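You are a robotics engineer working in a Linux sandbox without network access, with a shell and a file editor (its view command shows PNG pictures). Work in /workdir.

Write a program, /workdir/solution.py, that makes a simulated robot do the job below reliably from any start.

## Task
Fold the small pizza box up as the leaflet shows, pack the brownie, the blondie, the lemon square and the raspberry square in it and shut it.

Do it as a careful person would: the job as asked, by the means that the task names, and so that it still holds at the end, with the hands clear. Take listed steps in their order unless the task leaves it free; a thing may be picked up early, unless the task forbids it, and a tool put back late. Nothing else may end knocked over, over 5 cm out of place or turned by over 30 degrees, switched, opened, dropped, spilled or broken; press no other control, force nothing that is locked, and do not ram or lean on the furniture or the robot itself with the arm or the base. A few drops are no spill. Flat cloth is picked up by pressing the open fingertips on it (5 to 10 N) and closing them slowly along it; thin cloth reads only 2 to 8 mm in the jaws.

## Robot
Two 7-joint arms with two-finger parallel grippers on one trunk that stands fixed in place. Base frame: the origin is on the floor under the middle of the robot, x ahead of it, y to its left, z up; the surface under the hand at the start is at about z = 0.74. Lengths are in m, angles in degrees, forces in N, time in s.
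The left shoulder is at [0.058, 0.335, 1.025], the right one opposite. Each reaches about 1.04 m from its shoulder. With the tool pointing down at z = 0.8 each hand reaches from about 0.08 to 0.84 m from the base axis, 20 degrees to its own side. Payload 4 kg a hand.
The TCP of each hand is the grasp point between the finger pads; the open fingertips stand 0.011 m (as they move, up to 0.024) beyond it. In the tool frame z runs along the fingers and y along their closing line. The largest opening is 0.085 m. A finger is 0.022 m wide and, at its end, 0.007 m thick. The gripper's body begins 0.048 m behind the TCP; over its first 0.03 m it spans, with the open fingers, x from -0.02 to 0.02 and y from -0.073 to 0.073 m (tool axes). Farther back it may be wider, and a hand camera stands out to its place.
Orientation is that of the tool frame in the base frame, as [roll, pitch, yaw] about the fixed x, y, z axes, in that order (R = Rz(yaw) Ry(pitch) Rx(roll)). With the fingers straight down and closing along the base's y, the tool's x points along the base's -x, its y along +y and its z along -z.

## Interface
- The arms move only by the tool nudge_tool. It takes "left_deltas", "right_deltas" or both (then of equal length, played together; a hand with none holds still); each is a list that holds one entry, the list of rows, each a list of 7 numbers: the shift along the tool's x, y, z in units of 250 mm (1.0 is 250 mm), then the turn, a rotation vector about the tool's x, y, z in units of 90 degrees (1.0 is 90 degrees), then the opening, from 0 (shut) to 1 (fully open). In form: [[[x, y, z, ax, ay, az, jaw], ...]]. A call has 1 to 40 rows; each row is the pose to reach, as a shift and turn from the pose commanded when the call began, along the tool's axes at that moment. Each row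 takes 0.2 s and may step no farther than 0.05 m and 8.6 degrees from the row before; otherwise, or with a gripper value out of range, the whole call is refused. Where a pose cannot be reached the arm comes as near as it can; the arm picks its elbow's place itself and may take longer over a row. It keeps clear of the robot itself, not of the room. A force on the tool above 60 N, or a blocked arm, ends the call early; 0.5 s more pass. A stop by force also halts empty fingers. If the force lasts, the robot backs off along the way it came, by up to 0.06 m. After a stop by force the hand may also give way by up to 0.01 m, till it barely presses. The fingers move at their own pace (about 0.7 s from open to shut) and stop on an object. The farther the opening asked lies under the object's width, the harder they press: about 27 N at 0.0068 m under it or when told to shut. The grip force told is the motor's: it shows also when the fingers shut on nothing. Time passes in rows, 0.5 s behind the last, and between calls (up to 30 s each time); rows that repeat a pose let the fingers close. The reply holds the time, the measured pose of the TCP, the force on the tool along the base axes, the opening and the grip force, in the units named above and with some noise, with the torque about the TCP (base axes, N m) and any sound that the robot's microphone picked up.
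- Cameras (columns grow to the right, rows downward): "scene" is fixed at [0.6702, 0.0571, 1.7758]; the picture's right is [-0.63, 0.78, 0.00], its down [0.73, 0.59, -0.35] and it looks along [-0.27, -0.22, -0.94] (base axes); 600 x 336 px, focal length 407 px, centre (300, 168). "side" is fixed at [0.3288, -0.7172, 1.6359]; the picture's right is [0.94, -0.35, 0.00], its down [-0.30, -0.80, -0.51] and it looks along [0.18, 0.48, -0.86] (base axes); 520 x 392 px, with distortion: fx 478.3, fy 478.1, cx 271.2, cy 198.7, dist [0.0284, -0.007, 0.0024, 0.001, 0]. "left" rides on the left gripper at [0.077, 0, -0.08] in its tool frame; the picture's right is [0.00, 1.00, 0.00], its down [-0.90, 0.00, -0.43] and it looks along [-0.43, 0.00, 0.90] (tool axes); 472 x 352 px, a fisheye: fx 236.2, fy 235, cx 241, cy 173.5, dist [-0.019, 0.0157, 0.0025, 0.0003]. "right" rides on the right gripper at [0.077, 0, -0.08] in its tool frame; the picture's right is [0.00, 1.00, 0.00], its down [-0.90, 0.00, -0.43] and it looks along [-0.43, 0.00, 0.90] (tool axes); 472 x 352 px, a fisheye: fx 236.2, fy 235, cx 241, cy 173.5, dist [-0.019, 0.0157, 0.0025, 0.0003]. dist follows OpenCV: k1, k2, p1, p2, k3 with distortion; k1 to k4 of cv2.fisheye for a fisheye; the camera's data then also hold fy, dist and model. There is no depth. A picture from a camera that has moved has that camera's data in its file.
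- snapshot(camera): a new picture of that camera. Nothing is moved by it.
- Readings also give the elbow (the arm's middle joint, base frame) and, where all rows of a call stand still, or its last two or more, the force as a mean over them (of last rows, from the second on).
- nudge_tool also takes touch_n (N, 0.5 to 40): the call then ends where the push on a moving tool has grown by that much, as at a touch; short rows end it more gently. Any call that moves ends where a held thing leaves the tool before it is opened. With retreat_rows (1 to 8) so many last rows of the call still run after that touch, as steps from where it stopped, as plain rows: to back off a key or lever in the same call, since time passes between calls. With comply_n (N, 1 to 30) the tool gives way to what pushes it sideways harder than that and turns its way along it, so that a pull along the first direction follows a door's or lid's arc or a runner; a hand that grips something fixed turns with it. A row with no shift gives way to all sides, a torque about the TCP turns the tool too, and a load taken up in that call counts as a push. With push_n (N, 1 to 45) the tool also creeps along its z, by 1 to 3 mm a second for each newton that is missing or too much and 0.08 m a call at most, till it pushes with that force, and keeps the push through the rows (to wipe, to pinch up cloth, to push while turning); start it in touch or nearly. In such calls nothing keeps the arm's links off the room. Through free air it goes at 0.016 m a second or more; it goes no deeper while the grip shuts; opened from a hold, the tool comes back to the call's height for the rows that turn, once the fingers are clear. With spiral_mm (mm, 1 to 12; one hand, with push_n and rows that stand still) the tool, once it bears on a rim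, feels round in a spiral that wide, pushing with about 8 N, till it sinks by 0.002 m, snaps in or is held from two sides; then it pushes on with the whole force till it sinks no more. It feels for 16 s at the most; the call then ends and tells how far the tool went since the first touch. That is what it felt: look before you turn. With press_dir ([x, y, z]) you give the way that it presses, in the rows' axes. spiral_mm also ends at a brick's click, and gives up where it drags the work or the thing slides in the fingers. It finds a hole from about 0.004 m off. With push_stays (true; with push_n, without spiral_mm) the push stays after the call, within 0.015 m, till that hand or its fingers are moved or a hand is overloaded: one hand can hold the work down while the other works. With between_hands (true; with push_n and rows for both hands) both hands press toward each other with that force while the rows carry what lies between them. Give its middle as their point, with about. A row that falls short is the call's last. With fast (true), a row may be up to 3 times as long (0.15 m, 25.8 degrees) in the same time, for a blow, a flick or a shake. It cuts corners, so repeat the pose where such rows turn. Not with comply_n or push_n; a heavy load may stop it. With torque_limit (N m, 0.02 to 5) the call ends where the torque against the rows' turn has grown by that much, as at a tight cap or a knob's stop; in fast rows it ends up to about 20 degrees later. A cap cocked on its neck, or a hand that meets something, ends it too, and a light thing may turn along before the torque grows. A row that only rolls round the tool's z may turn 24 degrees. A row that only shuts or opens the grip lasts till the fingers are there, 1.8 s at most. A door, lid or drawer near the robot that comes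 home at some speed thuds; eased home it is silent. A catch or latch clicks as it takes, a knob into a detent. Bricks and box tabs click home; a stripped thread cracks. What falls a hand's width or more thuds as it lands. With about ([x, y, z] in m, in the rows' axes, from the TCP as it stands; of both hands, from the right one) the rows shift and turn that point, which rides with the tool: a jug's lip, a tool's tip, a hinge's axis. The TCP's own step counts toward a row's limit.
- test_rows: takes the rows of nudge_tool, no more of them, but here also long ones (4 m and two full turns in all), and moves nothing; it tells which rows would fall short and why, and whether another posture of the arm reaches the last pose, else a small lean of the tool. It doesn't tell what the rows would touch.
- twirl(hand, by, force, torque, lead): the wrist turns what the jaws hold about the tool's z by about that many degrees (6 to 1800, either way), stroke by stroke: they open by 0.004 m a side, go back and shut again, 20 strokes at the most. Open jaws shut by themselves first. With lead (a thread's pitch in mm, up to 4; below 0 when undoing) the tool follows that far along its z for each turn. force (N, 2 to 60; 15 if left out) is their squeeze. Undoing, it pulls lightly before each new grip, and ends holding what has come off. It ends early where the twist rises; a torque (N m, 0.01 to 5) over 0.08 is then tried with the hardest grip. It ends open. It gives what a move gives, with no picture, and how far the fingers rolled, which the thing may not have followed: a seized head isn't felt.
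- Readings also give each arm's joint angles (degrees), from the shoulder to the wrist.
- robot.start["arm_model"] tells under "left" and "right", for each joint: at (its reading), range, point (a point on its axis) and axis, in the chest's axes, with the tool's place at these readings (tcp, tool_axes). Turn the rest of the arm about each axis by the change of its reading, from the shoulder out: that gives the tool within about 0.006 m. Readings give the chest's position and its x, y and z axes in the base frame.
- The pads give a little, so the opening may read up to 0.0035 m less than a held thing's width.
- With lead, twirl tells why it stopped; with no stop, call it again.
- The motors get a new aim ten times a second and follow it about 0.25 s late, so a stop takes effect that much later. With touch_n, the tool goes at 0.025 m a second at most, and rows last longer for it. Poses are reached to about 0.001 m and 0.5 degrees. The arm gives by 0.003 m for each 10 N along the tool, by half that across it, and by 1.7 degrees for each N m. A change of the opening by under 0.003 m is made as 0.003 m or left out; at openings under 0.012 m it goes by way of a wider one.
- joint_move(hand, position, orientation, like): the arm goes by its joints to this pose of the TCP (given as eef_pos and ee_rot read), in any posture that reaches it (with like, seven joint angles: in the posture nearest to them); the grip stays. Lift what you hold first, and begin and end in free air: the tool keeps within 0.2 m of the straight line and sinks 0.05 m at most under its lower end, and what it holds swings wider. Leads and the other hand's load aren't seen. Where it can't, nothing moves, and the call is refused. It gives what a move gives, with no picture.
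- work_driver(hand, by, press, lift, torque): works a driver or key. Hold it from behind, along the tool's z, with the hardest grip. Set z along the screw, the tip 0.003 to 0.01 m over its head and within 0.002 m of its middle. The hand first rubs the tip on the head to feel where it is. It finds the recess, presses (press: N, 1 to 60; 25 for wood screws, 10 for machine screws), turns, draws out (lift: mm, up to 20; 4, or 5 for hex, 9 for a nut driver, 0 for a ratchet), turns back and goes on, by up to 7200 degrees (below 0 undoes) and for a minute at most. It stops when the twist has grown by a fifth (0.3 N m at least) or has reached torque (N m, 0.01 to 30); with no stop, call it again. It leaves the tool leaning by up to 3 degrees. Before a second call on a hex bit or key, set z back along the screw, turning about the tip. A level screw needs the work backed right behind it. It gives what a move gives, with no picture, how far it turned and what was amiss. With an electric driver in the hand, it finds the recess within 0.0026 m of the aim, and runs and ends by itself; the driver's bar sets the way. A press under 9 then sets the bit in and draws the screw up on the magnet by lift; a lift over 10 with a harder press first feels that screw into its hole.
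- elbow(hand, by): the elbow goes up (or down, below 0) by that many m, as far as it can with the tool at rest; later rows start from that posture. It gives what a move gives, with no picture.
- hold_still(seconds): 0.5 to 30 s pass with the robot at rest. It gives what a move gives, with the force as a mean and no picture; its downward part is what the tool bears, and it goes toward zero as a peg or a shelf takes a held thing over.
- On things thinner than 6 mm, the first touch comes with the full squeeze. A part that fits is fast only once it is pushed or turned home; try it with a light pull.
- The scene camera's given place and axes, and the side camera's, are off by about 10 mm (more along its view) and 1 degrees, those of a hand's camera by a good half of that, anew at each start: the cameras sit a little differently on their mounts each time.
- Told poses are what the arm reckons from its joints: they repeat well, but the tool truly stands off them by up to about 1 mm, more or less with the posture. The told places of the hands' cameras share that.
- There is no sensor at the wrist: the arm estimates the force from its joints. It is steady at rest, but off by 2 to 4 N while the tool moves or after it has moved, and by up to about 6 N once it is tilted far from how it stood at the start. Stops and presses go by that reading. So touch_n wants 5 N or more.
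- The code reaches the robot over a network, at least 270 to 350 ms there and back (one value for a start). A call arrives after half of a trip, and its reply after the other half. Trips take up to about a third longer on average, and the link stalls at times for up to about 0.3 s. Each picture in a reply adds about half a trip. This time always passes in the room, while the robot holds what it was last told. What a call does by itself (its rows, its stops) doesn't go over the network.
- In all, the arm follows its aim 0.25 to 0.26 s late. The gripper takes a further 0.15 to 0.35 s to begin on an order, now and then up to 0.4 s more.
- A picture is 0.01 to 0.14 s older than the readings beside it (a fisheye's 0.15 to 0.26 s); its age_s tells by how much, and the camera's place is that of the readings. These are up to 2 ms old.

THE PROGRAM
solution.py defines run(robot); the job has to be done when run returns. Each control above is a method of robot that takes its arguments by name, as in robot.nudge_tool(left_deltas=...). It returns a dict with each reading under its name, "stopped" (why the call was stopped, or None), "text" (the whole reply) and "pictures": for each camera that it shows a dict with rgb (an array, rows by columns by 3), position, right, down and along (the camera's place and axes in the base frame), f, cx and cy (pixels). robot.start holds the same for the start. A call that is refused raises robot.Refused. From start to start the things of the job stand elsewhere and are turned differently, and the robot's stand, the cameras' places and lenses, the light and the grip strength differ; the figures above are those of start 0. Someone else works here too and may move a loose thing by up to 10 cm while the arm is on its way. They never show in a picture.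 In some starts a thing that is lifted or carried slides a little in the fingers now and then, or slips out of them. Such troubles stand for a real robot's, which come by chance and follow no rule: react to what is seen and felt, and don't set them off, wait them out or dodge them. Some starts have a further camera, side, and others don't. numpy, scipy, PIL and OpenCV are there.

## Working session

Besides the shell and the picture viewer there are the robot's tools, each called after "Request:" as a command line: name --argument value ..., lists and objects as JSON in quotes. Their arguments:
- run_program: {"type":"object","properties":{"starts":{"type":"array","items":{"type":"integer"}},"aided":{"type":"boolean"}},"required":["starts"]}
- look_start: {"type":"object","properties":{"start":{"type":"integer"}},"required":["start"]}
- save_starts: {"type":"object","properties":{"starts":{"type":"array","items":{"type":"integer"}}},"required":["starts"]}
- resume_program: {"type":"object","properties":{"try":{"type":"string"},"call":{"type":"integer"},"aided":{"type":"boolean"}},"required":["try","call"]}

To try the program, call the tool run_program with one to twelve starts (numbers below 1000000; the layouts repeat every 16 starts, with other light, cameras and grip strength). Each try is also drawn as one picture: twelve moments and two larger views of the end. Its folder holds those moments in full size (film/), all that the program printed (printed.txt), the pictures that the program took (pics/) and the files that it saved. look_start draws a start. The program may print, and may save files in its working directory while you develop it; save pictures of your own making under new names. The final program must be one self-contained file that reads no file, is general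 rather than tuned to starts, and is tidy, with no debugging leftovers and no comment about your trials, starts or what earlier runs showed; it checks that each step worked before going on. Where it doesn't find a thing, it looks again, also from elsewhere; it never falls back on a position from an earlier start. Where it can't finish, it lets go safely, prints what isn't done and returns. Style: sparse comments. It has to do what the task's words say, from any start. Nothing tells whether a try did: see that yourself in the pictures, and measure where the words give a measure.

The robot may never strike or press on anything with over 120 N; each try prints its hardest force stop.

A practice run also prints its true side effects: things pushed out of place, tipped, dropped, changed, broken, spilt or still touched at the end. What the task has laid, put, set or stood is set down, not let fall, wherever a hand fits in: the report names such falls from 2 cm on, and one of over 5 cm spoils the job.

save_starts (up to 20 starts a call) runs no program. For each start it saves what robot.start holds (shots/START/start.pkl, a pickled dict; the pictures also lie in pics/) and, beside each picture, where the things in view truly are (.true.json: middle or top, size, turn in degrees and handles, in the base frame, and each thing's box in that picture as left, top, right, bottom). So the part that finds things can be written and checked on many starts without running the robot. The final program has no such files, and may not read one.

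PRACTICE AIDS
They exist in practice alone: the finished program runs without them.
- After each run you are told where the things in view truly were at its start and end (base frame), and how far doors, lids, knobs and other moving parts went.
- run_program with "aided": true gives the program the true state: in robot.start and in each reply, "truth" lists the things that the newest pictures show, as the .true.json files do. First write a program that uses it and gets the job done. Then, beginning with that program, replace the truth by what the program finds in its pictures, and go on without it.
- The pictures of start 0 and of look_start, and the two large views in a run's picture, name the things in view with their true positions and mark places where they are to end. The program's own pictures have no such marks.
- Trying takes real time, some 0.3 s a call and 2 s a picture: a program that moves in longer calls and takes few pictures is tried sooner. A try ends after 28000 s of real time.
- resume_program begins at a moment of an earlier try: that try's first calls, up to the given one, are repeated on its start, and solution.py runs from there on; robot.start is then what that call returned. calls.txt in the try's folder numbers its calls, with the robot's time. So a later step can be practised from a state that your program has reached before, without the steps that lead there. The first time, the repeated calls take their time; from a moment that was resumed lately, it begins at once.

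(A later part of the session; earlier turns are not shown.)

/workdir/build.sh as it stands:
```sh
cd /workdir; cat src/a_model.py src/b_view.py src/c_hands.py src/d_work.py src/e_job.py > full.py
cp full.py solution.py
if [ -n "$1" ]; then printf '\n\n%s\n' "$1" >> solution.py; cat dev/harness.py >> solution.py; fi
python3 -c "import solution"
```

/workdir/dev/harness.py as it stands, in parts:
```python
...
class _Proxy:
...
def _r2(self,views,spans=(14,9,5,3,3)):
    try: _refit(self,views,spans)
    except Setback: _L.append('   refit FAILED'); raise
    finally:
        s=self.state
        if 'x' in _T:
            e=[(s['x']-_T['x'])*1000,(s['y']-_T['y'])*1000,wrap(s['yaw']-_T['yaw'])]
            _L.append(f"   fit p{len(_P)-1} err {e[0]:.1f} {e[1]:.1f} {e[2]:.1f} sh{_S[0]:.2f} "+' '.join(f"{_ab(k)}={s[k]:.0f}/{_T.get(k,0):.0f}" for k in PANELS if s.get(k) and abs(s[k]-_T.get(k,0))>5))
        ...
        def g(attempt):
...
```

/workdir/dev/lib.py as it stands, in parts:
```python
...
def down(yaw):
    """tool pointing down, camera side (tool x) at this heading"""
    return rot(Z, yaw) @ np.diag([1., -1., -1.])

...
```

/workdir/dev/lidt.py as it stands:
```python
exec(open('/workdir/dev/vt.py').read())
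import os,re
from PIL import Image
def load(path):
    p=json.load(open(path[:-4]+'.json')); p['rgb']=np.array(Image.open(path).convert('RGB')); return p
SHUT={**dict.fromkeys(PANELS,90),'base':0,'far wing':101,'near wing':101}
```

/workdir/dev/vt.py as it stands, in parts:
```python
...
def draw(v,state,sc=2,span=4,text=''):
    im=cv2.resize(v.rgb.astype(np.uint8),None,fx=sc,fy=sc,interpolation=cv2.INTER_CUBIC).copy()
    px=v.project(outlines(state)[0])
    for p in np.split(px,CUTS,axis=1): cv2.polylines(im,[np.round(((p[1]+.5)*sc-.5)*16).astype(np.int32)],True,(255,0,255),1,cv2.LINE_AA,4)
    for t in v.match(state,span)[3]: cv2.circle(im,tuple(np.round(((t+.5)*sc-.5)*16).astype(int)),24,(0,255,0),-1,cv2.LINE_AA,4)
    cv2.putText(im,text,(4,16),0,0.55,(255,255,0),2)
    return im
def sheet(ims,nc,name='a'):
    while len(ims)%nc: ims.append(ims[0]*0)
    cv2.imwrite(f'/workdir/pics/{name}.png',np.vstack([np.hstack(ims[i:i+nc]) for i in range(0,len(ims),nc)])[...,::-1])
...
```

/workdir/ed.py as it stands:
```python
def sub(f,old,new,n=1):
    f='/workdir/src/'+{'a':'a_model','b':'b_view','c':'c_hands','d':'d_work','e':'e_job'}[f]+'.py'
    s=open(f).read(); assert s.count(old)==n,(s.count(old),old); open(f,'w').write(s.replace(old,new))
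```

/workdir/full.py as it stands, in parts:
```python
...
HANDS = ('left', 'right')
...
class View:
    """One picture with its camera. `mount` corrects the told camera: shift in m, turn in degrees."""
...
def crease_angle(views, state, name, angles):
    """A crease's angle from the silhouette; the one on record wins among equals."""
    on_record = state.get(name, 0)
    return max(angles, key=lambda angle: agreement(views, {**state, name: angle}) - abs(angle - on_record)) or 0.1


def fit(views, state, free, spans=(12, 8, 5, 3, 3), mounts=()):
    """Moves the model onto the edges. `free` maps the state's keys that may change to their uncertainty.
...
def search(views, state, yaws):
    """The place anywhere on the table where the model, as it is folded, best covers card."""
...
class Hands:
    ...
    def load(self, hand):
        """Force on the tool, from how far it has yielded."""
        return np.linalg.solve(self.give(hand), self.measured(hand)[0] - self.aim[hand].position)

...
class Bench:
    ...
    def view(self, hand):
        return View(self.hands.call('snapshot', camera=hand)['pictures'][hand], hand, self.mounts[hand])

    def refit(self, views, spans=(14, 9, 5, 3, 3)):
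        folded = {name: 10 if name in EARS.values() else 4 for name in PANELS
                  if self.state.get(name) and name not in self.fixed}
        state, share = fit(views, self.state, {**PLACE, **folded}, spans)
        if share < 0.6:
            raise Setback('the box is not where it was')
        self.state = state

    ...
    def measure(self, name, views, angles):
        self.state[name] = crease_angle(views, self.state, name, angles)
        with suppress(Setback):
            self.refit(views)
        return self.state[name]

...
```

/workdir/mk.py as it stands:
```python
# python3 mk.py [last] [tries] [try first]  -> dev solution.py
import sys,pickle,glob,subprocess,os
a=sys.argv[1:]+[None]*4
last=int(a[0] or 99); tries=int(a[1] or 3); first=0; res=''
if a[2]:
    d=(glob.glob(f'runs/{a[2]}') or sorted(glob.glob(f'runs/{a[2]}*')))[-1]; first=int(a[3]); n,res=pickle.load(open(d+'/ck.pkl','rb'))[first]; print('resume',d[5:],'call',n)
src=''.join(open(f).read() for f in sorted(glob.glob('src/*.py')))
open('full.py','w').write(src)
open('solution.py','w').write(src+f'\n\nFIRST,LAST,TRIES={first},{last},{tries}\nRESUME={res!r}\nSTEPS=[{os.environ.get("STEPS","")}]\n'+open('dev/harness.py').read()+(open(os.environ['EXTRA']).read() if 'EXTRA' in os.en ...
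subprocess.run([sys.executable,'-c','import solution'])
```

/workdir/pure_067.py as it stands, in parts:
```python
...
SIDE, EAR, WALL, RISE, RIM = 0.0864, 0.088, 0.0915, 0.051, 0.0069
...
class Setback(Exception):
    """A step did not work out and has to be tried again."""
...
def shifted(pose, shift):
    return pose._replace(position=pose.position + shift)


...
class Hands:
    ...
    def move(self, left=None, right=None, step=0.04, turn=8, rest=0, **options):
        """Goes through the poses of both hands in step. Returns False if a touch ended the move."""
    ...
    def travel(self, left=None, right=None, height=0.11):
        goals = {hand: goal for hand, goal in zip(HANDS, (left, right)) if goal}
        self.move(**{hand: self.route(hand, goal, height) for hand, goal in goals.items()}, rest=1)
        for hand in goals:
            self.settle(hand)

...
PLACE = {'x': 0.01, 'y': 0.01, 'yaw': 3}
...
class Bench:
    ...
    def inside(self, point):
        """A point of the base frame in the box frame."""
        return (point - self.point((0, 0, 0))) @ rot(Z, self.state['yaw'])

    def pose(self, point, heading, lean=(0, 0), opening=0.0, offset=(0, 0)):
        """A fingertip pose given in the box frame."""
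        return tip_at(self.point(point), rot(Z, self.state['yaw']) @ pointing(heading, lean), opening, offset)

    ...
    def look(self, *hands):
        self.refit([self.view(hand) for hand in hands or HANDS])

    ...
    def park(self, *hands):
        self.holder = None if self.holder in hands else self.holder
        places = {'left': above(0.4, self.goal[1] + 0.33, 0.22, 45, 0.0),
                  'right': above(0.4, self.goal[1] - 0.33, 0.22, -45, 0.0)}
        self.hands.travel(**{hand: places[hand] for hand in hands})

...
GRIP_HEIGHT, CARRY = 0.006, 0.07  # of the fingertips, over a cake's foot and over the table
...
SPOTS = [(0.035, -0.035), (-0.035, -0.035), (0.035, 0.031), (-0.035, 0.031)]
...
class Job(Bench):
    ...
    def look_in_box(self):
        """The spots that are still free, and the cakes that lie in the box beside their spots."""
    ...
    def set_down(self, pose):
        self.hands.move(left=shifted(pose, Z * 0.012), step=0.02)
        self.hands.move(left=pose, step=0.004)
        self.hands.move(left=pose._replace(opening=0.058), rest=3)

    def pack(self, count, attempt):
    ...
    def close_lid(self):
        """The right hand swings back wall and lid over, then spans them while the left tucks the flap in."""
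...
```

View /workdir/runs/067_start222/film.png

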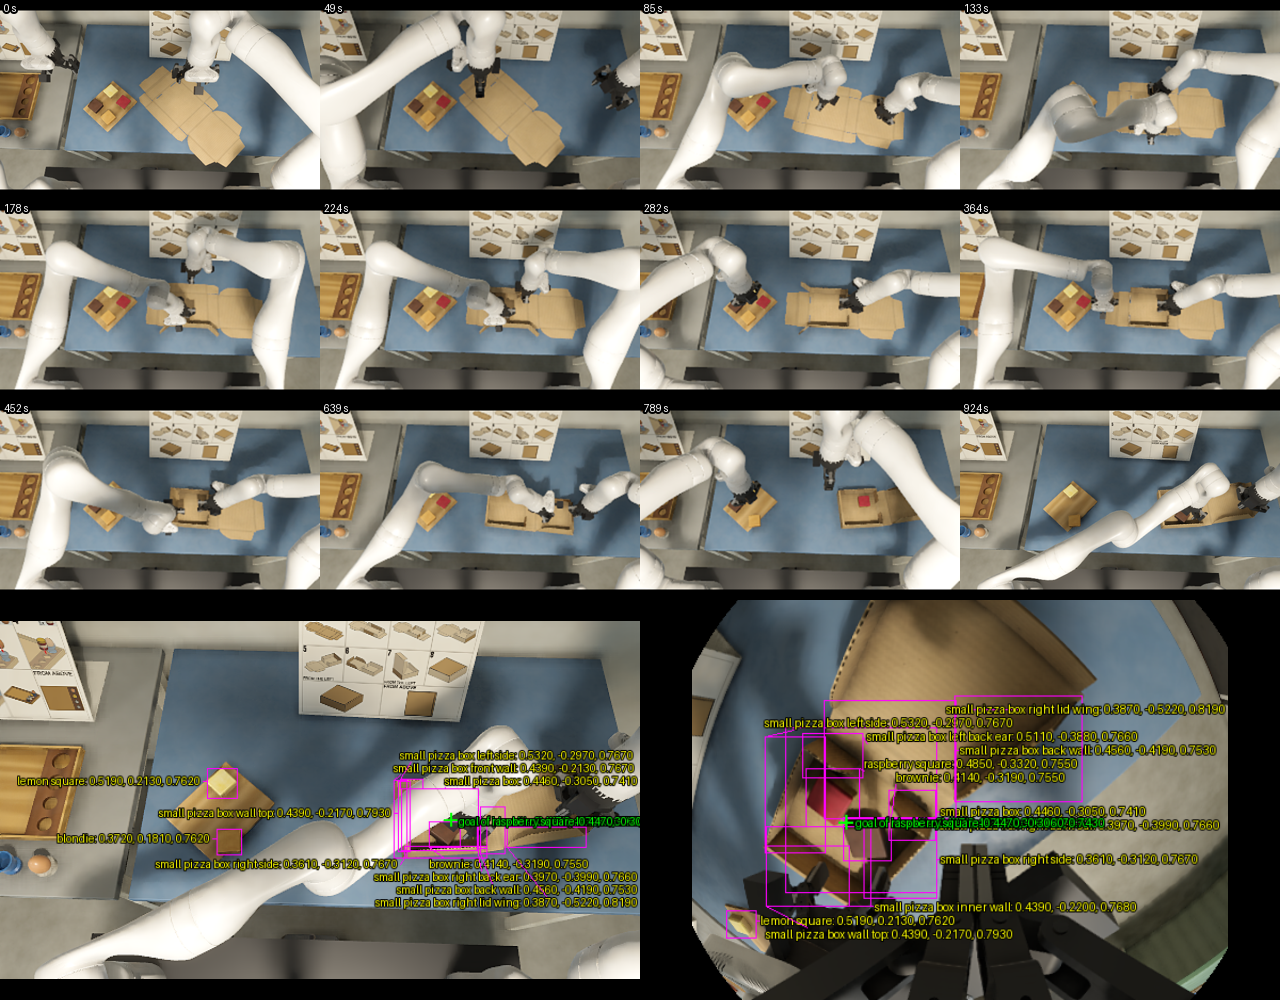

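```bash
cd /workdir && sed -n '268,366p' runs/067_start222/calls.txt | awk '{printf "%s:%s:%s  ", $1,$2,substr($4,1,4)}'; echo; ls runs/067_start222/pics | grep png | tail -32 | tr '\n' ' '; cat > dev/pp.py <<'EOF'
import sys,glob,json,cv2,numpy as np
d=sys.argv[1]; lo,hi=int(sys.argv[2]),int(sys.argv[3]); nc=int(sys.argv[4]); sc=float(sys.argv[5]); name=sys.argv[6] if len(sys.argv)>6 else 'a'
ims=[]
for f in sorted(glob.glob(f'/workdir/runs/{d}/pics/*.png')):
    b=f.split('/')[-1]; n=int(b.split('_')[0])
    if lo<=n<=hi and ('left' in b or 'right' in b):
        im=cv2.resize(cv2.imread(f),None,fx=sc,fy=sc,interpolation=cv2.INTER_CUBIC); p=json.load(open(f[:-4]+'.json'))
        cv2.putText(im,b[:-4]+' '+str(np.round(p['position'],2).tolist()),(4,16),0,0.5,(0,255,255),2); ims.append(im)
while len(ims)%nc: ims.append(ims[0]*0)
cv2.imwrite(f'/workdir/pics/{name}.png',np.vstack([np.hstack(ims[i:i+nc]) for i in range(0,len(ims),nc)]))
EOF
```

```text
268:707.5:nudg  269:710.5:nudg  270:712.5:nudg  271:714.3:nudg  272:716.6:nudg  273:721.1:nudg  274:721.4:snap  275:723.4:nudg  276:724.9:nudg  277:726.3:nudg  278:728.3:nudg  279:730.9:nudg  280:731.3:snap  281:733.7:nudg  282:735.5:nudg  283:735.9:snap  284:740.1:nudg  285:740.5:snap  286:745.9:nudg  287:746.2:snap  288:748.2:nudg  289:751.2:nudg  290:753.6:nudg  291:755.4:nudg  292:757.3:nudg  293:758.7:hold  294:764.2:nudg  295:764.6:snap  296:770.0:nudg  297:771.2:nudg  298:772.7:nudg  299:774.7:nudg  300:776.3:nudg  301:778.9:nudg  302:784.0:nudg  303:785.6:nudg  304:789.4:nudg  305:789.7:snap  306:793.0:nudg  307:793.3:snap  308:796.1:nudg  309:798.1:nudg  310:803.2:nudg  311:803.5:snap  312:805.5:nudg  313:805.8:snap  314:810.0:nudg  315:810.3:snap  316:818.3:nudg  317:818.6:snap  318:824.0:nudg  319:824.3:snap  320:826.5:nudg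  321:829.5:nudg  322:831.8:nudg  323:833.6:nudg  324:835.4:nudg  325:842.0:nudg  326:842.4:snap  327:843.6:nudg  328:844.9:nudg  329:846.6:nudg  330:848.3:nudg  331:849.7:nudg  332:850.0:snap  333:852.7:nudg  334:855.1:nudg  335:856.8:nudg  336:859.1:nudg  337:861.2:nudg  338:863.4:nudg  339:868.9:nudg  340:872.8:nudg  341:873.1:snap  342:876.3:nudg  343:876.6:snap  344:879.4:nudg  345:881.5:nudg  346:886.5:nudg  347:886.9:snap  348:892.1:nudg  349:892.4:snap  350:895.0:nudg  351:895.3:snap  352:897.9:nudg  353:901.5:nudg  354:903.8:nudg  355:905.6:nudg  356:907.8:nudg  357:910.0:nudg  358:910.3:snap  359:912.7:nudg  360:914.5:nudg  361:916.3:nudg  362:917.8:nudg  363:919.1:nudg  364:919.5:snap  365:921.8:nudg  366:923.6:nudg  
285_right.png 288_left.png 289_right.png 292_left.png 293_right.png 300_left.png 301_right.png 304_left.png 306_left.png 308_left.png 316_left.png 322_left.png 325_left.png 327_left.png 329_left.png 338_left.png 349_right.png 351_right.png 355_left.png 357_left.png 359_left.png 361_left.png 363_left.png 371_left.png 377_left.png 386_right.png 389_right.png 393_left.png 395_left.png 397_left.png 404_left.png 410_left.png 
```

```bash
cd /workdir && python3 dev/pp.py 067_start222 322 410 4 0.8; ls runs/067_start222/pics/*.png | wc -l; grep -c snapshot runs/067_start222/calls.txt
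```

```text
112
108
```

View /workdir/pics/a.png

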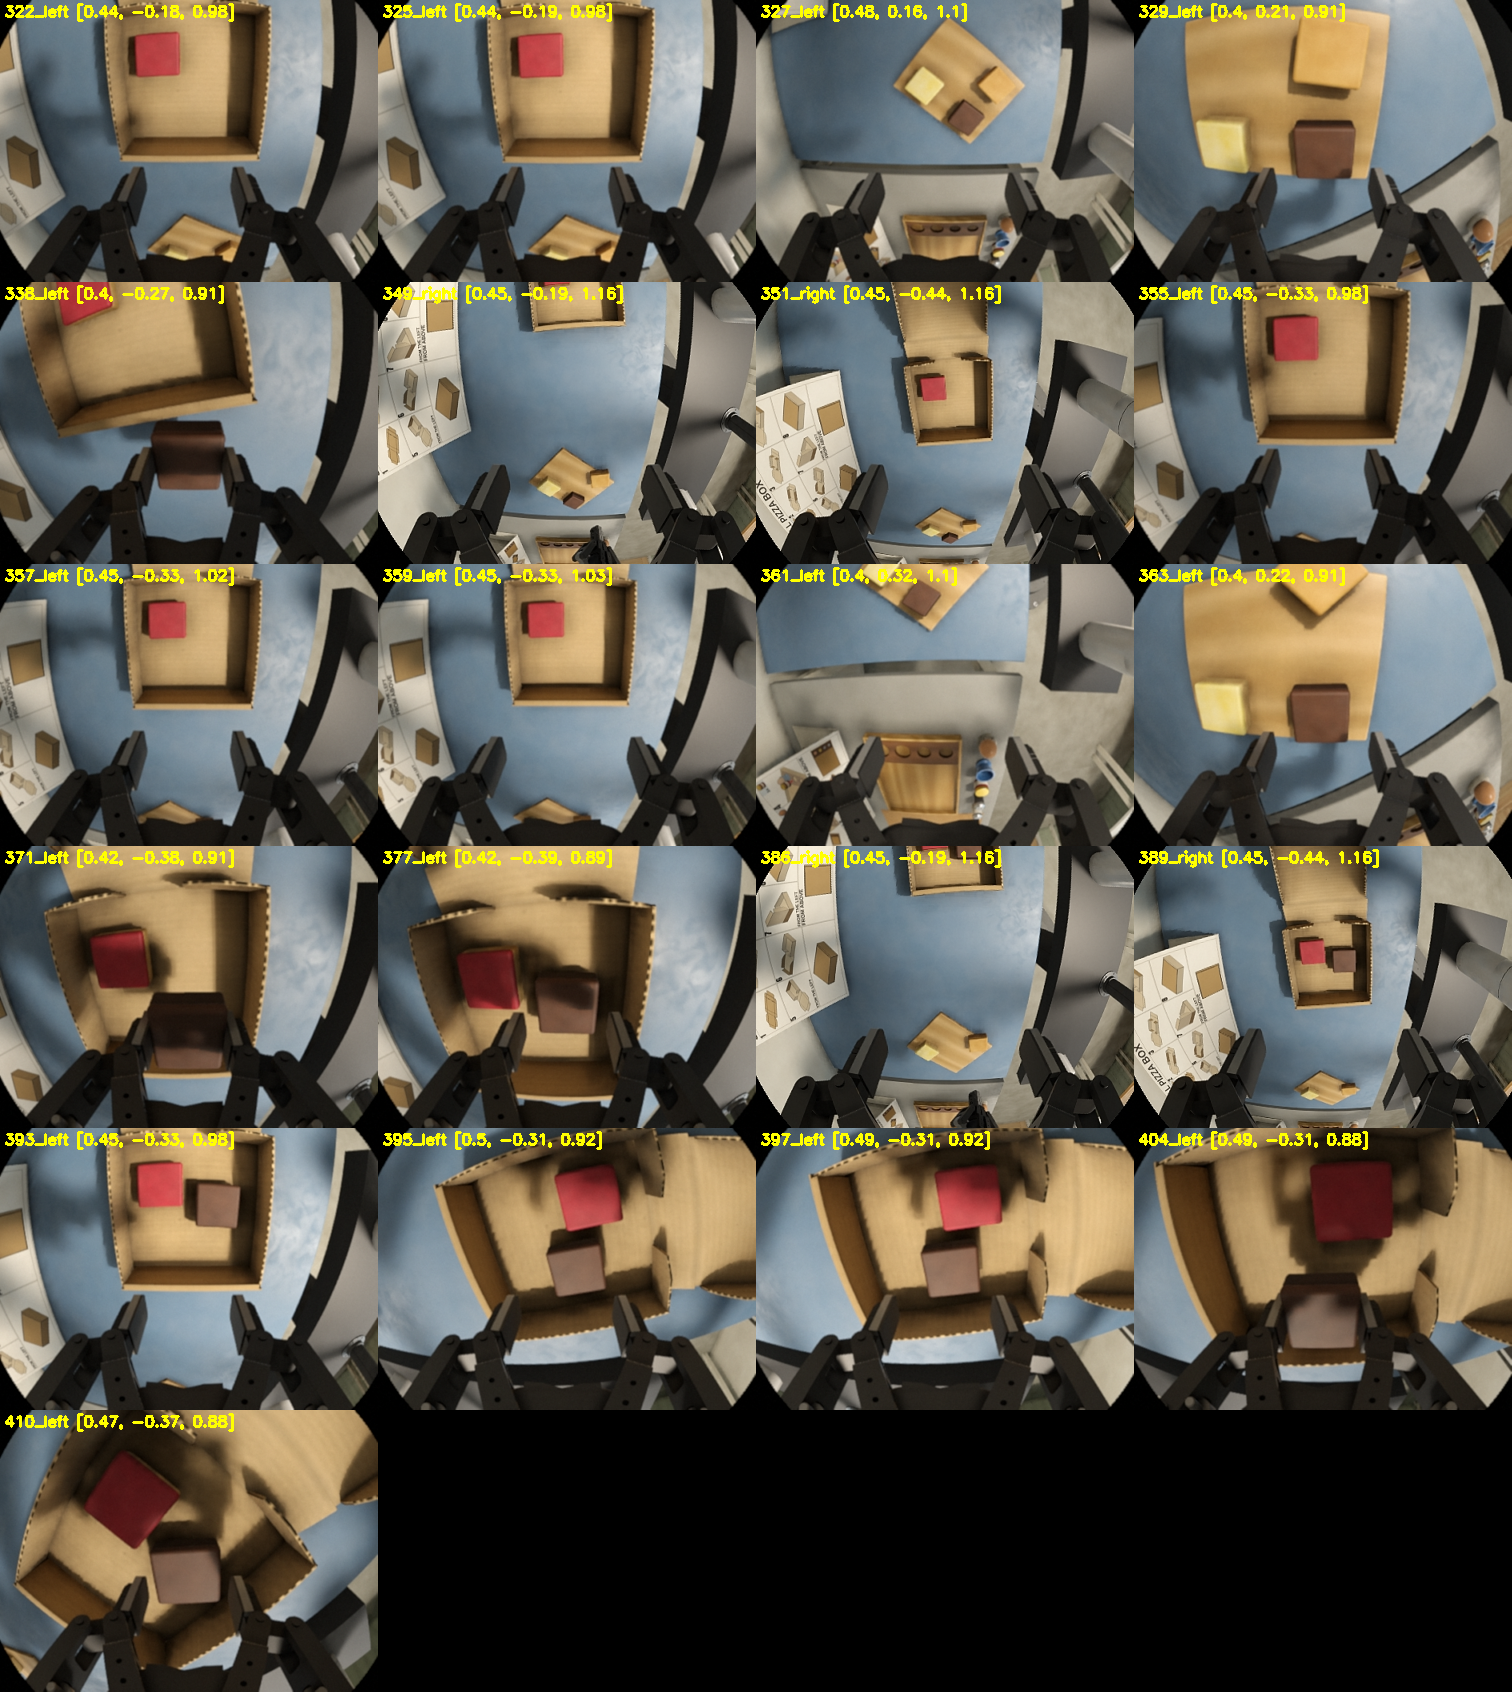

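```bash
cd /workdir; python3 - <<'EOF'
import cv2,numpy as np,glob
fs=['runs/067_start222/pics/%d_left.png'%n for n in (316,338,371)]
ims=[cv2.resize(cv2.imread(f)[100:330,110:370],None,fx=2,fy=2,interpolation=cv2.INTER_CUBIC) for f in fs]
cv2.imwrite('pics/a.png',(255*(np.hstack(ims)/255.)**0.6).astype(np.uint8))
EOF
ls runs/067_start222/pics | grep png | head -14 | tr '\n' ' '; cat runs/067_start222/pics/316_left.json | head -40 | tr -d '\n '
```

```text
000_left.png 000_right.png 000_scene.png 000_side.png 006_left.png 007_right.png 009_right.png 012_right.png 014_right.png 018_left.png 021_left.png 023_left.png 027_left.png 028_right.png {"position":[0.4634,-0.2713,0.9118],"right":[-0.9955,0.0945,-0.0042],"down":[0.0833,0.8982,0.4317],"along":[0.0446,0.4294,-0.902],"f":236.2,"cx":241.0,"cy":173.5,"fy":235.0,"dist":[-0.019,0.0157,0.0025,0.0003],"model":"fisheye","age_s":0.226}
```

View /workdir/pics/a.png

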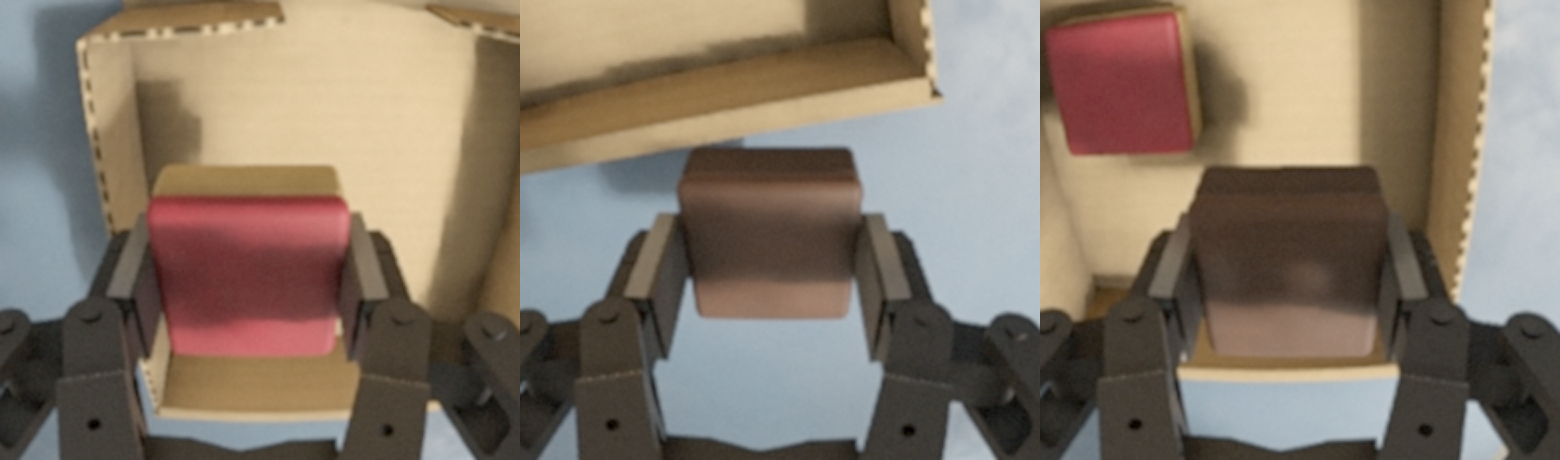

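```bash
cd /workdir && cat > /tmp/e3.py <<'EOF'
from ed import sub
sub('e', "GRIPS = 0.055, 0.0512, 0.0478  #", "GRIPS = 0.057, 0.0534, 0.0498, 0.0462  #")
sub('e', "GRIP_HEIGHT, CARRY = 0.006, 0.07  # of the fingertips, over a cake's foot and over the table\n",
 "GRIP_HEIGHT = 0.006  # of the fingertips over a cake's foot\nCARRY = 0.084  # of the fingertips over the table; a cake that slides down in them still clears the walls\n")
sub('e', "CARRY - 0.022", "CARRY - 0.02")
sub('e', "shifted(pose, Z * 0.012), step=0.02)", "shifted(pose, Z * 0.022), step=0.02)")
sub('e', "(-0.034, 0.034), (-0.034, 0.01))", "(-0.034, 0.034), (-0.044, 0.01))")
sub('e', '''class Job(Bench):
''', '''class Job(Bench):
    def __init__(self, robot):
        super().__init__(robot)
        self.laid = set()  # the spots on which a cake was set down

''')
sub('e', "for spot in SPOTS if np.abs(self.inside(cake.place)", "for spot in self.laid if np.abs(self.inside(cake.place)")
sub('e', "and the cakes that lie in the box beside their spots.", "and the cakes that lie in the box but not where they were set down.")
sub('e', '''        self.set_down(goal)
''', '''        self.set_down(goal)
        self.laid.add(free[0])
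''')
sub('e', '''    def cakes_near(self, middle, reach):''', '''    def draw_back(self):
        """Takes the folded box by its front wall and draws it to its goal, if it has been moved off it."""
        def pinch(opening, z=0.036):
            return self.pose((0, EAR, z), -90, opening=opening)

        if not self.astray(3.5):
            return
        self.park('right')
        self.hands.travel(left=pinch(0.035, 0.09))
        self.look('left')
        self.hands.move(left=[pinch(0.035, 0.09), pinch(0.035)], step=0.012)
        self.hands.move(left=pinch(0.008), rest=6)
        self.state.update(zip(PLACE, self.goal))
        self.hands.move(left=pinch(0.008), step=0.012, turn=2, rest=1)
        self.hands.move(left=pinch(0.035), rest=4)
        self.hands.move(left=pinch(0.035, 0.12), step=0.02, rest=1)
        self.look('left')

    def cakes_near(self, middle, reach):''')
sub('e', '''        self.park('right')
        free, astray = self.look_in_box()
''', '''        self.park('right')
        self.draw_back()
        free, astray = self.look_in_box()
''')
sub('e', '''            self.close_lid()
''', '''            self.draw_back()
            self.close_lid()
''')
EOF
PYTHONPATH=. python3 /tmp/e3.py && python3 - <<'EOF'
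import pickle,glob,zlib,base64,numpy as np
for r in sorted(glob.glob('/workdir/runs/061_start*')):
    c=pickle.load(open(r+'/ck.pkl','rb'))
    out=[]
    for i in (13,17):
        if i in c:
            d=pickle.loads(zlib.decompress(base64.b64decode(c[i][1]))); s=d['state']; g=d['goal']
            out.append((round(s['x']-g[0],3),round(s['y']-g[1],3),round(s['yaw'],1)))
    print(r[-7:],[[float(v) for v in o] for o in out])
EOF
cat > dev/x4.py <<'EOF'

_shut = Job.shut
def _s4(self, attempt):
    if not attempt:
        goal = self.goal
        self.goal = goal + (-0.02, -0.13, 14)
        self.draw_back()
        self.goal = goal
        self.laid = set(SPOTS)
        self.state.update(zip(PLACE, goal))
        raise Setback('sabotage')
    if attempt == 1:
        self.draw_back()
        self.laid = set(SPOTS[:3])
        self.pack(4, 0)
    _shut(self, attempt)
Job.shut = _s4
EOF
EXTRA=dev/x4.py python3 mk.py 17 4 062_start22 17
```

```text
start16 [[-0.017, 0.008, -2.1], [-0.015, 0.007, -2.2]]
start17 [[-0.007, -0.001, -0.7], [-0.009, -0.001, -0.3]]
start19 [[-0.004, -0.002, -3.4], [-0.001, -0.003, -3.8]]
start20 [[-0.001, 0.005, -3.6], [0.006, 0.004, -3.3]]
start21 [[-0.011, 0.009, -4.2], [-0.008, 0.009, -4.7]]
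start22 []
start23 [[-0.01, 0.007, -3.7], [-0.005, 0.006, -3.6]]
start26 [[-0.003, 0.007, -2.1], [0.002, 0.007, -2.2]]
start27 [[-0.003, 0.015, -2.9], [-0.001, 0.015, -3.3]]
start29 [[-0.007, -0.006, 2.4], [-0.01, -0.006, 2.7]]
start31 [[-0.004, -0.002, 0.9], [-0.009, -0.003, 1.4]]
start34 [[-0.011, 0.007, -2.4], [-0.009, 0.007, -2.4]]
resume 062_start22 call 331
```

Request:
resume_program --try "062_start22" --call 331 --aided true

```text
start 22: the program ran to its end; ended at 1021 s after 70 calls; force stops 0; side effects: none; picture: runs/068_start22/film.png
truly, at the start (base frame, m): small pizza box middle [0.524, -0.15, 0.741], turned 171.0 degrees; brownie middle [0.453, 0.239, 0.762], turned -107.0 degrees; small pizza box inside top [0.523, -0.152, 0.743], turned 171.0 degrees; blondie middle [0.423, 0.159, 0.762], turned -114.0 degrees; lemon square middle [0.547, 0.205, 0.762], turned -112.0 degrees; raspberry square middle [0.517, 0.124, 0.762], turned -105.0 degrees; small pizza box front wall middle [0.541, -0.034, 0.741], turned to -0.0 degrees (shut 90.0, open 0.0); small pizza box left side middle [0.635, -0.167, 0.741], turned to 0.0 degrees (shut 90.0, open 0.0); small pizza box right side middle [0.413, -0.133, 0.741], turned to 0.0 degrees (shut 90.0, open 0.0); small pizza box wall top middle [0.545, -0.005, 0.741], turned to -0.0 degrees (shut 90.0, open 0.0); small pizza box back wall middle [0.506, -0.266, 0.741], turned to -0.0 degrees (shut 90.0, open 0.0); small pizza box left front ear middle [0.652, -0.05, 0.741], turned to -0.0 degrees (shut 90.0, open 0.0); small pizza box right front ear middle [0.43, -0.017, 0.741], turned to -0.0 degrees (shut 90.0, open 0.0); cooling board middle [0.485, 0.182, 0.745], turned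 -110.0 degrees; small pizza box inner wall middle [0.55, 0.023, 0.741], turned to 0.0 degrees (shut 90.0, open 0.0); small pizza box left back ear middle [0.617, -0.282, 0.741], turned to 0.0 degrees (shut 90.0, open 0.0)
truly, at the end (base frame, m): small pizza box middle [0.453, -0.181, 0.741], turned -175.0 degrees; brownie middle [0.42, -0.179, 0.755], turned -84.0 degrees; small pizza box inside top [0.453, -0.182, 0.743], turned -175.0 degrees; blondie middle [0.413, -0.128, 0.755], turned -85.0 degrees; lemon square middle [0.485, -0.121, 0.755], turned -84.0 degrees; raspberry square middle [0.49, -0.174, 0.755], turned -84.0 degrees; small pizza box wall top middle [0.444, -0.092, 0.792], turned to 90.9 degrees (shut 90.0, open 0.0); small pizza box inner wall middle [0.444, -0.096, 0.767], turned to 88.3 degrees (shut 90.0, open 0.0); small pizza box front wall middle [0.444, -0.089, 0.767], turned to 89.5 degrees (shut 90.0, open 0.0); small pizza box left side middle [0.538, -0.172, 0.767], turned to 91.1 degrees (shut 90.0, open 0.0); small pizza box right side middle [0.367, -0.189, 0.767], turned to 91.4 degrees (shut 90.0, open 0.0); small pizza box left back ear middle [0.518, -0.264, 0.766], turned to 87.7 degrees (shut 90.0, open 0.0); small pizza box right back ear middle [0.404, -0.275, 0.766], turned to 88.3 degrees (shut 90.0, open 0.0); small pizza box back wall middle [0.464, -0.297, 0.742], turned to 0.0 degrees (shut 90.0, open 0.0); small pizza box left lid wing middle [0.552, -0.405, 0.761], turned to 102.3 degrees (shut 90.0, open 0.0); small pizza box right lid wing middle [0.397, -0.42, 0.761], turned to 102.6 degrees (shut 90.0, open 0.0)
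truly, parts that move: small pizza box front wall turns from 90 (shut) to 0 (open) degrees: -0 at the start, -0 to 90.6 on the way, 89.5 at the end; small pizza box left side turns from 90 (shut) to 0 (open) degrees: 0 at the start, 0 to 91.2 on the way, 91.1 at the end; small pizza box right side turns from 90 (shut) to 0 (open) degrees: 0 at the start, 0 to 91.4 on the way, 91.4 at the end; small pizza box wall top turns from 90 (shut) to 0 (open) degrees: -0 at the start, -0 to 93 on the way, 90.9 at the end; small pizza box back wall turns from 90 (shut) to 0 (open) degrees: -0 at the start, -0 to 26.6 on the way, 0 at the end; small pizza box left front ear turns from 90 (shut) to 0 (open) degrees: -0 at the start, -0 to 89.6 on the way, 89.6 at the end; small pizza box right front ear turns from 90 (shut) to 0 (open) degrees: -0 at the start, -0 to -0 on the way, -0 at the end; small pizza box inner wall turns from 90 (shut) to 0 (open) degrees: 0 at the start, 0 to 88.3 on the way, 88.3 at the end
shut the lid: sabotage
shut the lid: the box is not where it was
The box is folded, packed and shut.
```

```bash
cd /workdir && sed -E 's/ (brow|blon|rasp)=\[[^]]*\]\/[-0-9.]*//g' runs/068_start22/log.txt | cut -c1-170 | head -90; sh build.sh
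```

```text
=== 17 shut the lid (attempt 0) call 331 t=849
   fit p0 err 2.2 1.1 -0.0 sh0.98 fbe=81/87
[335] 856s draw_back L[-3,5,30] gl=0.0365/4.4 
[336] 858s draw_back L[-4,2,26] gl=0.0099/6.6 x=0.464 y=-0.176 yaw=-2 lemo=[0.502, -0.146, 0.755]/-92.0
[337] 862s draw_back L[3,9,24] gl=0.0087/2.4 x=0.440 y=-0.293 yaw=11 lemo=[0.47, -0.254, 0.755]/-78.0
[338] 864s draw_back L[1,4,21] gl=0.0397/5.7 
[339] 865s draw_back   
     !! stopped in row 3 (left hand): the held thing left the tool; the commanded pose is now the measured one
[340] 867s draw_back   
   fit p1 err 2.5 1.4 0.3 sh1.00 fbe=81/87
   SETBACK sabotage
[342] 869s withdraw<regroup   
[344] 876s travel<park  gl=0.0000/24.2 
[349] 887s travel<park  gr=0.0000/26.7 
   fit p3 err 1.3 1.6 0.0 sh1.00 fbe=81/87
=== 17 shut the lid (attempt 1) call 349 t=887
   fit p4 err 1.9 1.7 0.1 sh0.97 fbe=81/87
[353] 897s draw_back L[-2,7,27] gl=0.0365/4.5 
[354] 899s draw_back L[-4,1,24] gl=0.0096/5.0 x=0.442
[355] 902s draw_back   x=0.451 y=-0.217 yaw=5 tilt=49 lemo=[0.486, -0.166, 0.775]/-85.0 flap=58 lid=-5
     !! stopped in row 8 (left hand): the held thing left the tool; the commanded pose is now the measured one
[356] 904s draw_back   x=0.455 y=-0.213 yaw=3 tilt=0 lemo=[0.491, -0.155, 0.755]/-87.0 wt=91 flap=52 lid=0
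[357] 906s draw_back   
[358] 908s draw_back   
   refit FAILED
   fit p5 err -5.0 48.0 -3.0 sh0.25 flap=64/52 fbe=81/87
   SETBACK the box is not where it was
[360] 910s withdraw<regroup   
[362] 917s travel<park  gl=0.0000/24.1 bw=-0
[367] 928s travel<park  gr=0.0000/27.0 
   fit p7 err 1.6 0.9 0.3 sh1.00 flap=64/52 fbe=81/87
=== 17 shut the lid (attempt 2) call 367 t=928
   fit p8 err 2.3 0.9 0.2 sh0.91 flap=64/52 fbe=81/87
[371] 938s draw_back<shut L[-4,6,29] gl=0.0365/5.5 
[372] 941s draw_back<shut L[-3,2,25] gl=0.0099/6.0 x=0.459 lemo=[0.495, -0.156, 0.755]/-87.0
[373] 942s draw_back<shut L[1,-5,3]  y=-0.173 tilt=52 lemo=[0.494, -0.126, 0.776]/-87.0 lid=-5
     !! stopped in row 5 (left hand): the held thing left the tool; the commanded pose is now the measured one
[374] 944s draw_back<shut L[1,0,6]  x=0.451 yaw=5 tilt=51 lemo=[0.486, -0.123, 0.776]/-85.0
[375] 946s draw_back<shut   x=0.453 y=-0.184 yaw=6 tilt=0 lemo=[0.486, -0.124, 0.755]/-84.0 flap=54 lid=-0
   fit p9 err -1.2 0.9 -0.5 sh1.00 flap=64/54 fbe=81/87
[377] 950s travel<close_lid  gl=0.0000/26.3 
   fit p11 err 0.5 0.8 -0.7 sh0.93 flap=64/54 fbe=81/87
[380] 953s close_lid<shut   
[381] 959s close_lid<shut   y=-0.181 yaw=5
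[382] 960s close_lid<shut   
[383] 963s close_lid<shut   
[384] 965s close_lid<shut   
[385] 970s close_lid<shut   
[386] 971s close_lid<shut   
[387] 972s close_lid<shut   
[388] 974s close_lid<shut   
[389] 976s close_lid<shut   
[390] 978s close_lid<shut   
[391] 982s close_lid<shut   
[392] 993s close_lid<shut   
[393] 995s close_lid<shut   
[394] 998s close_lid<shut   
[397] 1016s shut   
   fit p13 err 0.3 1.7 0.6 sh0.74 bw=95/0 lid=90/-0 flap=90/54 fbe=82/88
   fit p13 err 0.3 1.6 0.6 sh0.74 bw=96/0 lid=90/-0 flap=90/54
   MEASURE lid 90 true -0
[400] 1019s withdraw   
END yaw=5 tilt=0 nbe=88 nw=103 bw=0 lid=-0 ns=91 flap=54 fbe=88 fw=102 fs=91 nfe=90 fw=90 wt=91 iw=88 ffe=90 t=1021 cpu=3
```

```bash
cd /workdir && cat > dev/lid2.py <<'EOF'
exec(open('/workdir/dev/lidt.py').read())
import sys
from multiprocessing import Pool
PLACE = {'x': 0.01, 'y': 0.01, 'yaw': 3}
END={208:(.442,-.192,-1),209:(.483,-.14,1),210:(.373,-.202,-3),212:(.451,-.18,-4),213:(.433,-.2,-7),214:(.457,-.17,-1),215:(.452,-.161,-3),218:(.494,-.124,-2),219:(.421,-.167,-3),221:(.505,-.12,3),223:(.444,-.15,-2)}
def one(n):
    fs=[f for f in sorted(glob.glob(f'/workdir/runs/067_start{n}/pics/*.png')) if not os.path.basename(f).startswith('000')]
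    m={h:np.zeros(6) for h in HANDS}
    V=lambda f:(lambda h:View(load(f),h,m[h]))('left' if 'left' in f else 'right')
    views=[V(f) for f in fs[:8]]
    st=search(views[:3],{},range(-180,180,4))
    st,sh=fit(views,st,PLACE,(20,14,10,6,4,3,3),HANDS)
    views=[V(f) for f in fs[-2:]]
    st={**SHUT,**dict(zip(PLACE,END[n]))}; st['y']+=.006
    st,share=fit(views,st,{**PLACE,'lid':4,'back wall':4,'flap':4},(14,9,5,3,3))
    ims=[draw(v,st,0.8,4,f'{n} {share:.2f}') for v in views[1:]]
    return f'{n} survey {sh:.2f} share {share:.2f} lid {st["lid"]:.0f} bw {st["back wall"]:.0f} meas {crease_angle(views,st,"lid",range(74,95,2))}',ims
with Pool(4) as p: R=p.map(one,list(END))
for t,_ in R: print(t)
sheet([i for _,ims in R for i in ims],4)
EOF
python3 dev/lid2.py
```

```text
208 survey 1.00 share 1.00 lid 88 bw 89 meas 88
209 survey 1.00 share 1.00 lid 88 bw 88 meas 88
210 survey 1.00 share 1.00 lid 88 bw 88 meas 90
212 survey 1.00 share 1.00 lid 89 bw 87 meas 90
213 survey 1.00 share 1.00 lid 88 bw 88 meas 90
214 survey 1.00 share 1.00 lid 88 bw 88 meas 88
215 survey 1.00 share 1.00 lid 89 bw 88 meas 90
218 survey 1.00 share 1.00 lid 89 bw 87 meas 90
219 survey 1.00 share 1.00 lid 90 bw 89 meas 90
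221 survey 1.00 share 0.99 lid 91 bw 87 meas 92
223 survey 1.00 share 1.00 lid 90 bw 89 meas 90
```

View /workdir/pics/a.png

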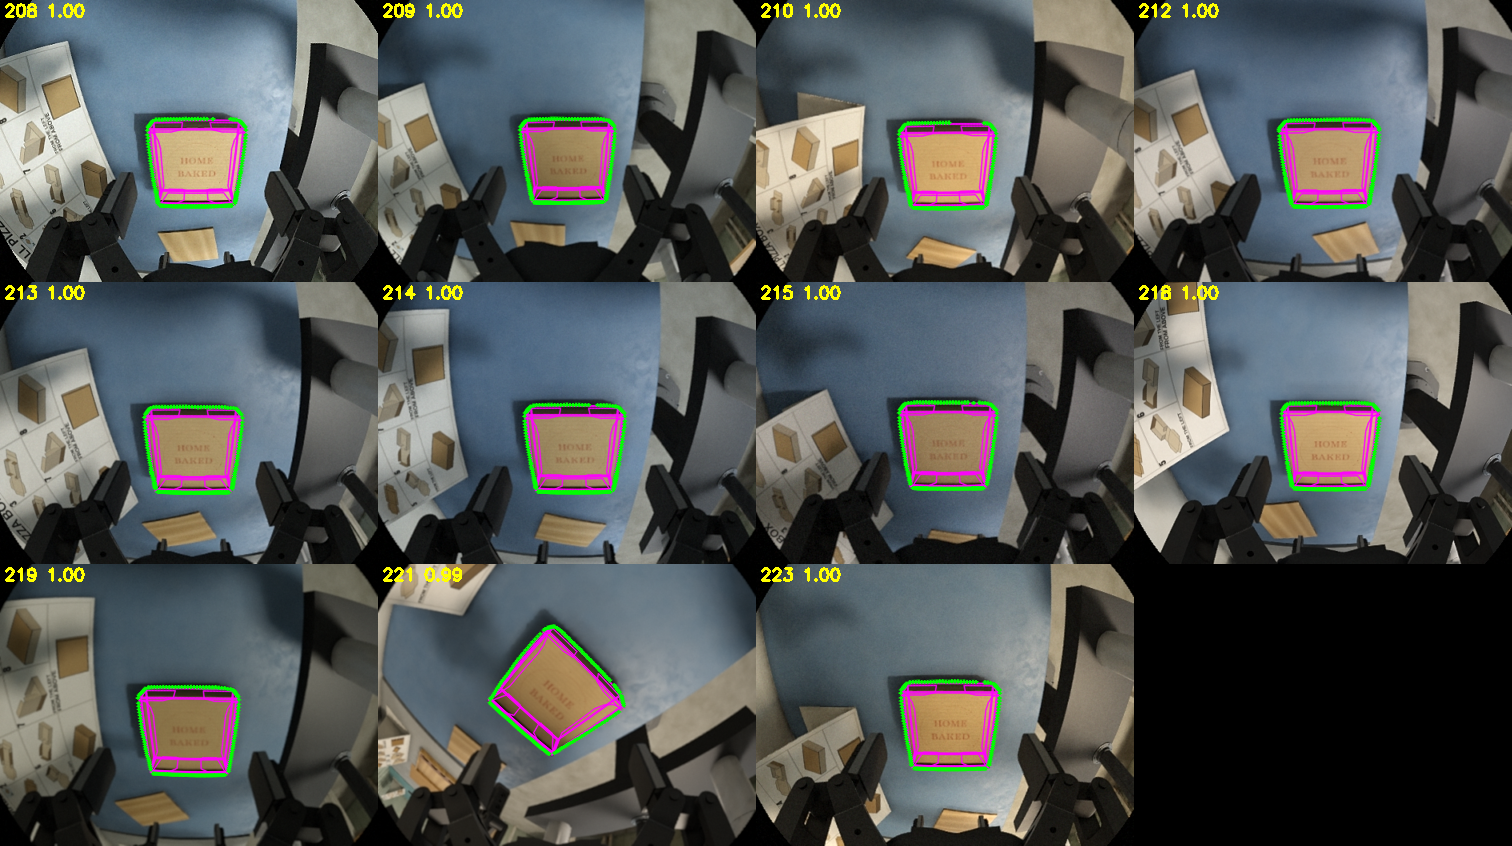

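```bash
cd /workdir && cat > /tmp/e4.py <<'EOF'
from ed import sub
sub('e', "return self.pose((0, EAR, z), -90, opening=opening)", "return self.pose((0, EAR, z), 0, opening=opening)")
sub('e', '''        self.hands.move(left=[pinch(0.035, 0.09), pinch(0.035)], step=0.012)
''', '''        if not self.hands.move(left=[pinch(0.035, 0.09), pinch(0.035)], step=0.012, touch_n=8):
            raise Setback('a finger met the front wall')
''')
sub('e', '''        self.hands.move(left=pinch(0.035, 0.12), step=0.02, rest=1)
        self.look('left')
''', '''        self.hands.move(left=pinch(0.035, 0.12), step=0.02, rest=1)
        self.look('left')
        if self.astray(3.5):
            raise Setback('the box could not be drawn back')
''')
sub('e', "SHUT = 82  # least angle of the lid's crease at which the flap is still well inside the box\n", "")
sub('e', '''        if self.state['lid'] < SHUT:
            self.draw_back()
            self.close_lid()
''', '''        self.draw_back()
        self.close_lid()
''')
sub('e', '''        views = [self.view(hand) for hand in HANDS]
        self.refit(views)
        if self.measure('lid', views, range(74, 95, 2)) < SHUT:
''', '''        if self.look() < 0.88 or self.state['back wall'] + self.state['lid'] < 170:
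''')
sub('d', '''    def refit(self, views, spans=(14, 9, 5, 3, 3)):
''', '''    def refit(self, views, spans=(14, 9, 5, 3, 3)):
        """Fits the box's place and loose creases to the views, and returns the share of edges that agree."""
''')
sub('d', '''        self.state = state

    def look(self, *hands):
        self.refit(''', '''        self.state = state
        return share

    def look(self, *hands):
        return self.refit(''')
EOF
PYTHONPATH=. python3 /tmp/e4.py && sed -i 's/    try: _refit(self,views,spans)/    try: return _refit(self,views,spans)/' dev/harness.py && EXTRA=dev/x4.py python3 mk.py 17 4 062_start22 17
```

```text
resume 062_start22 call 331
```

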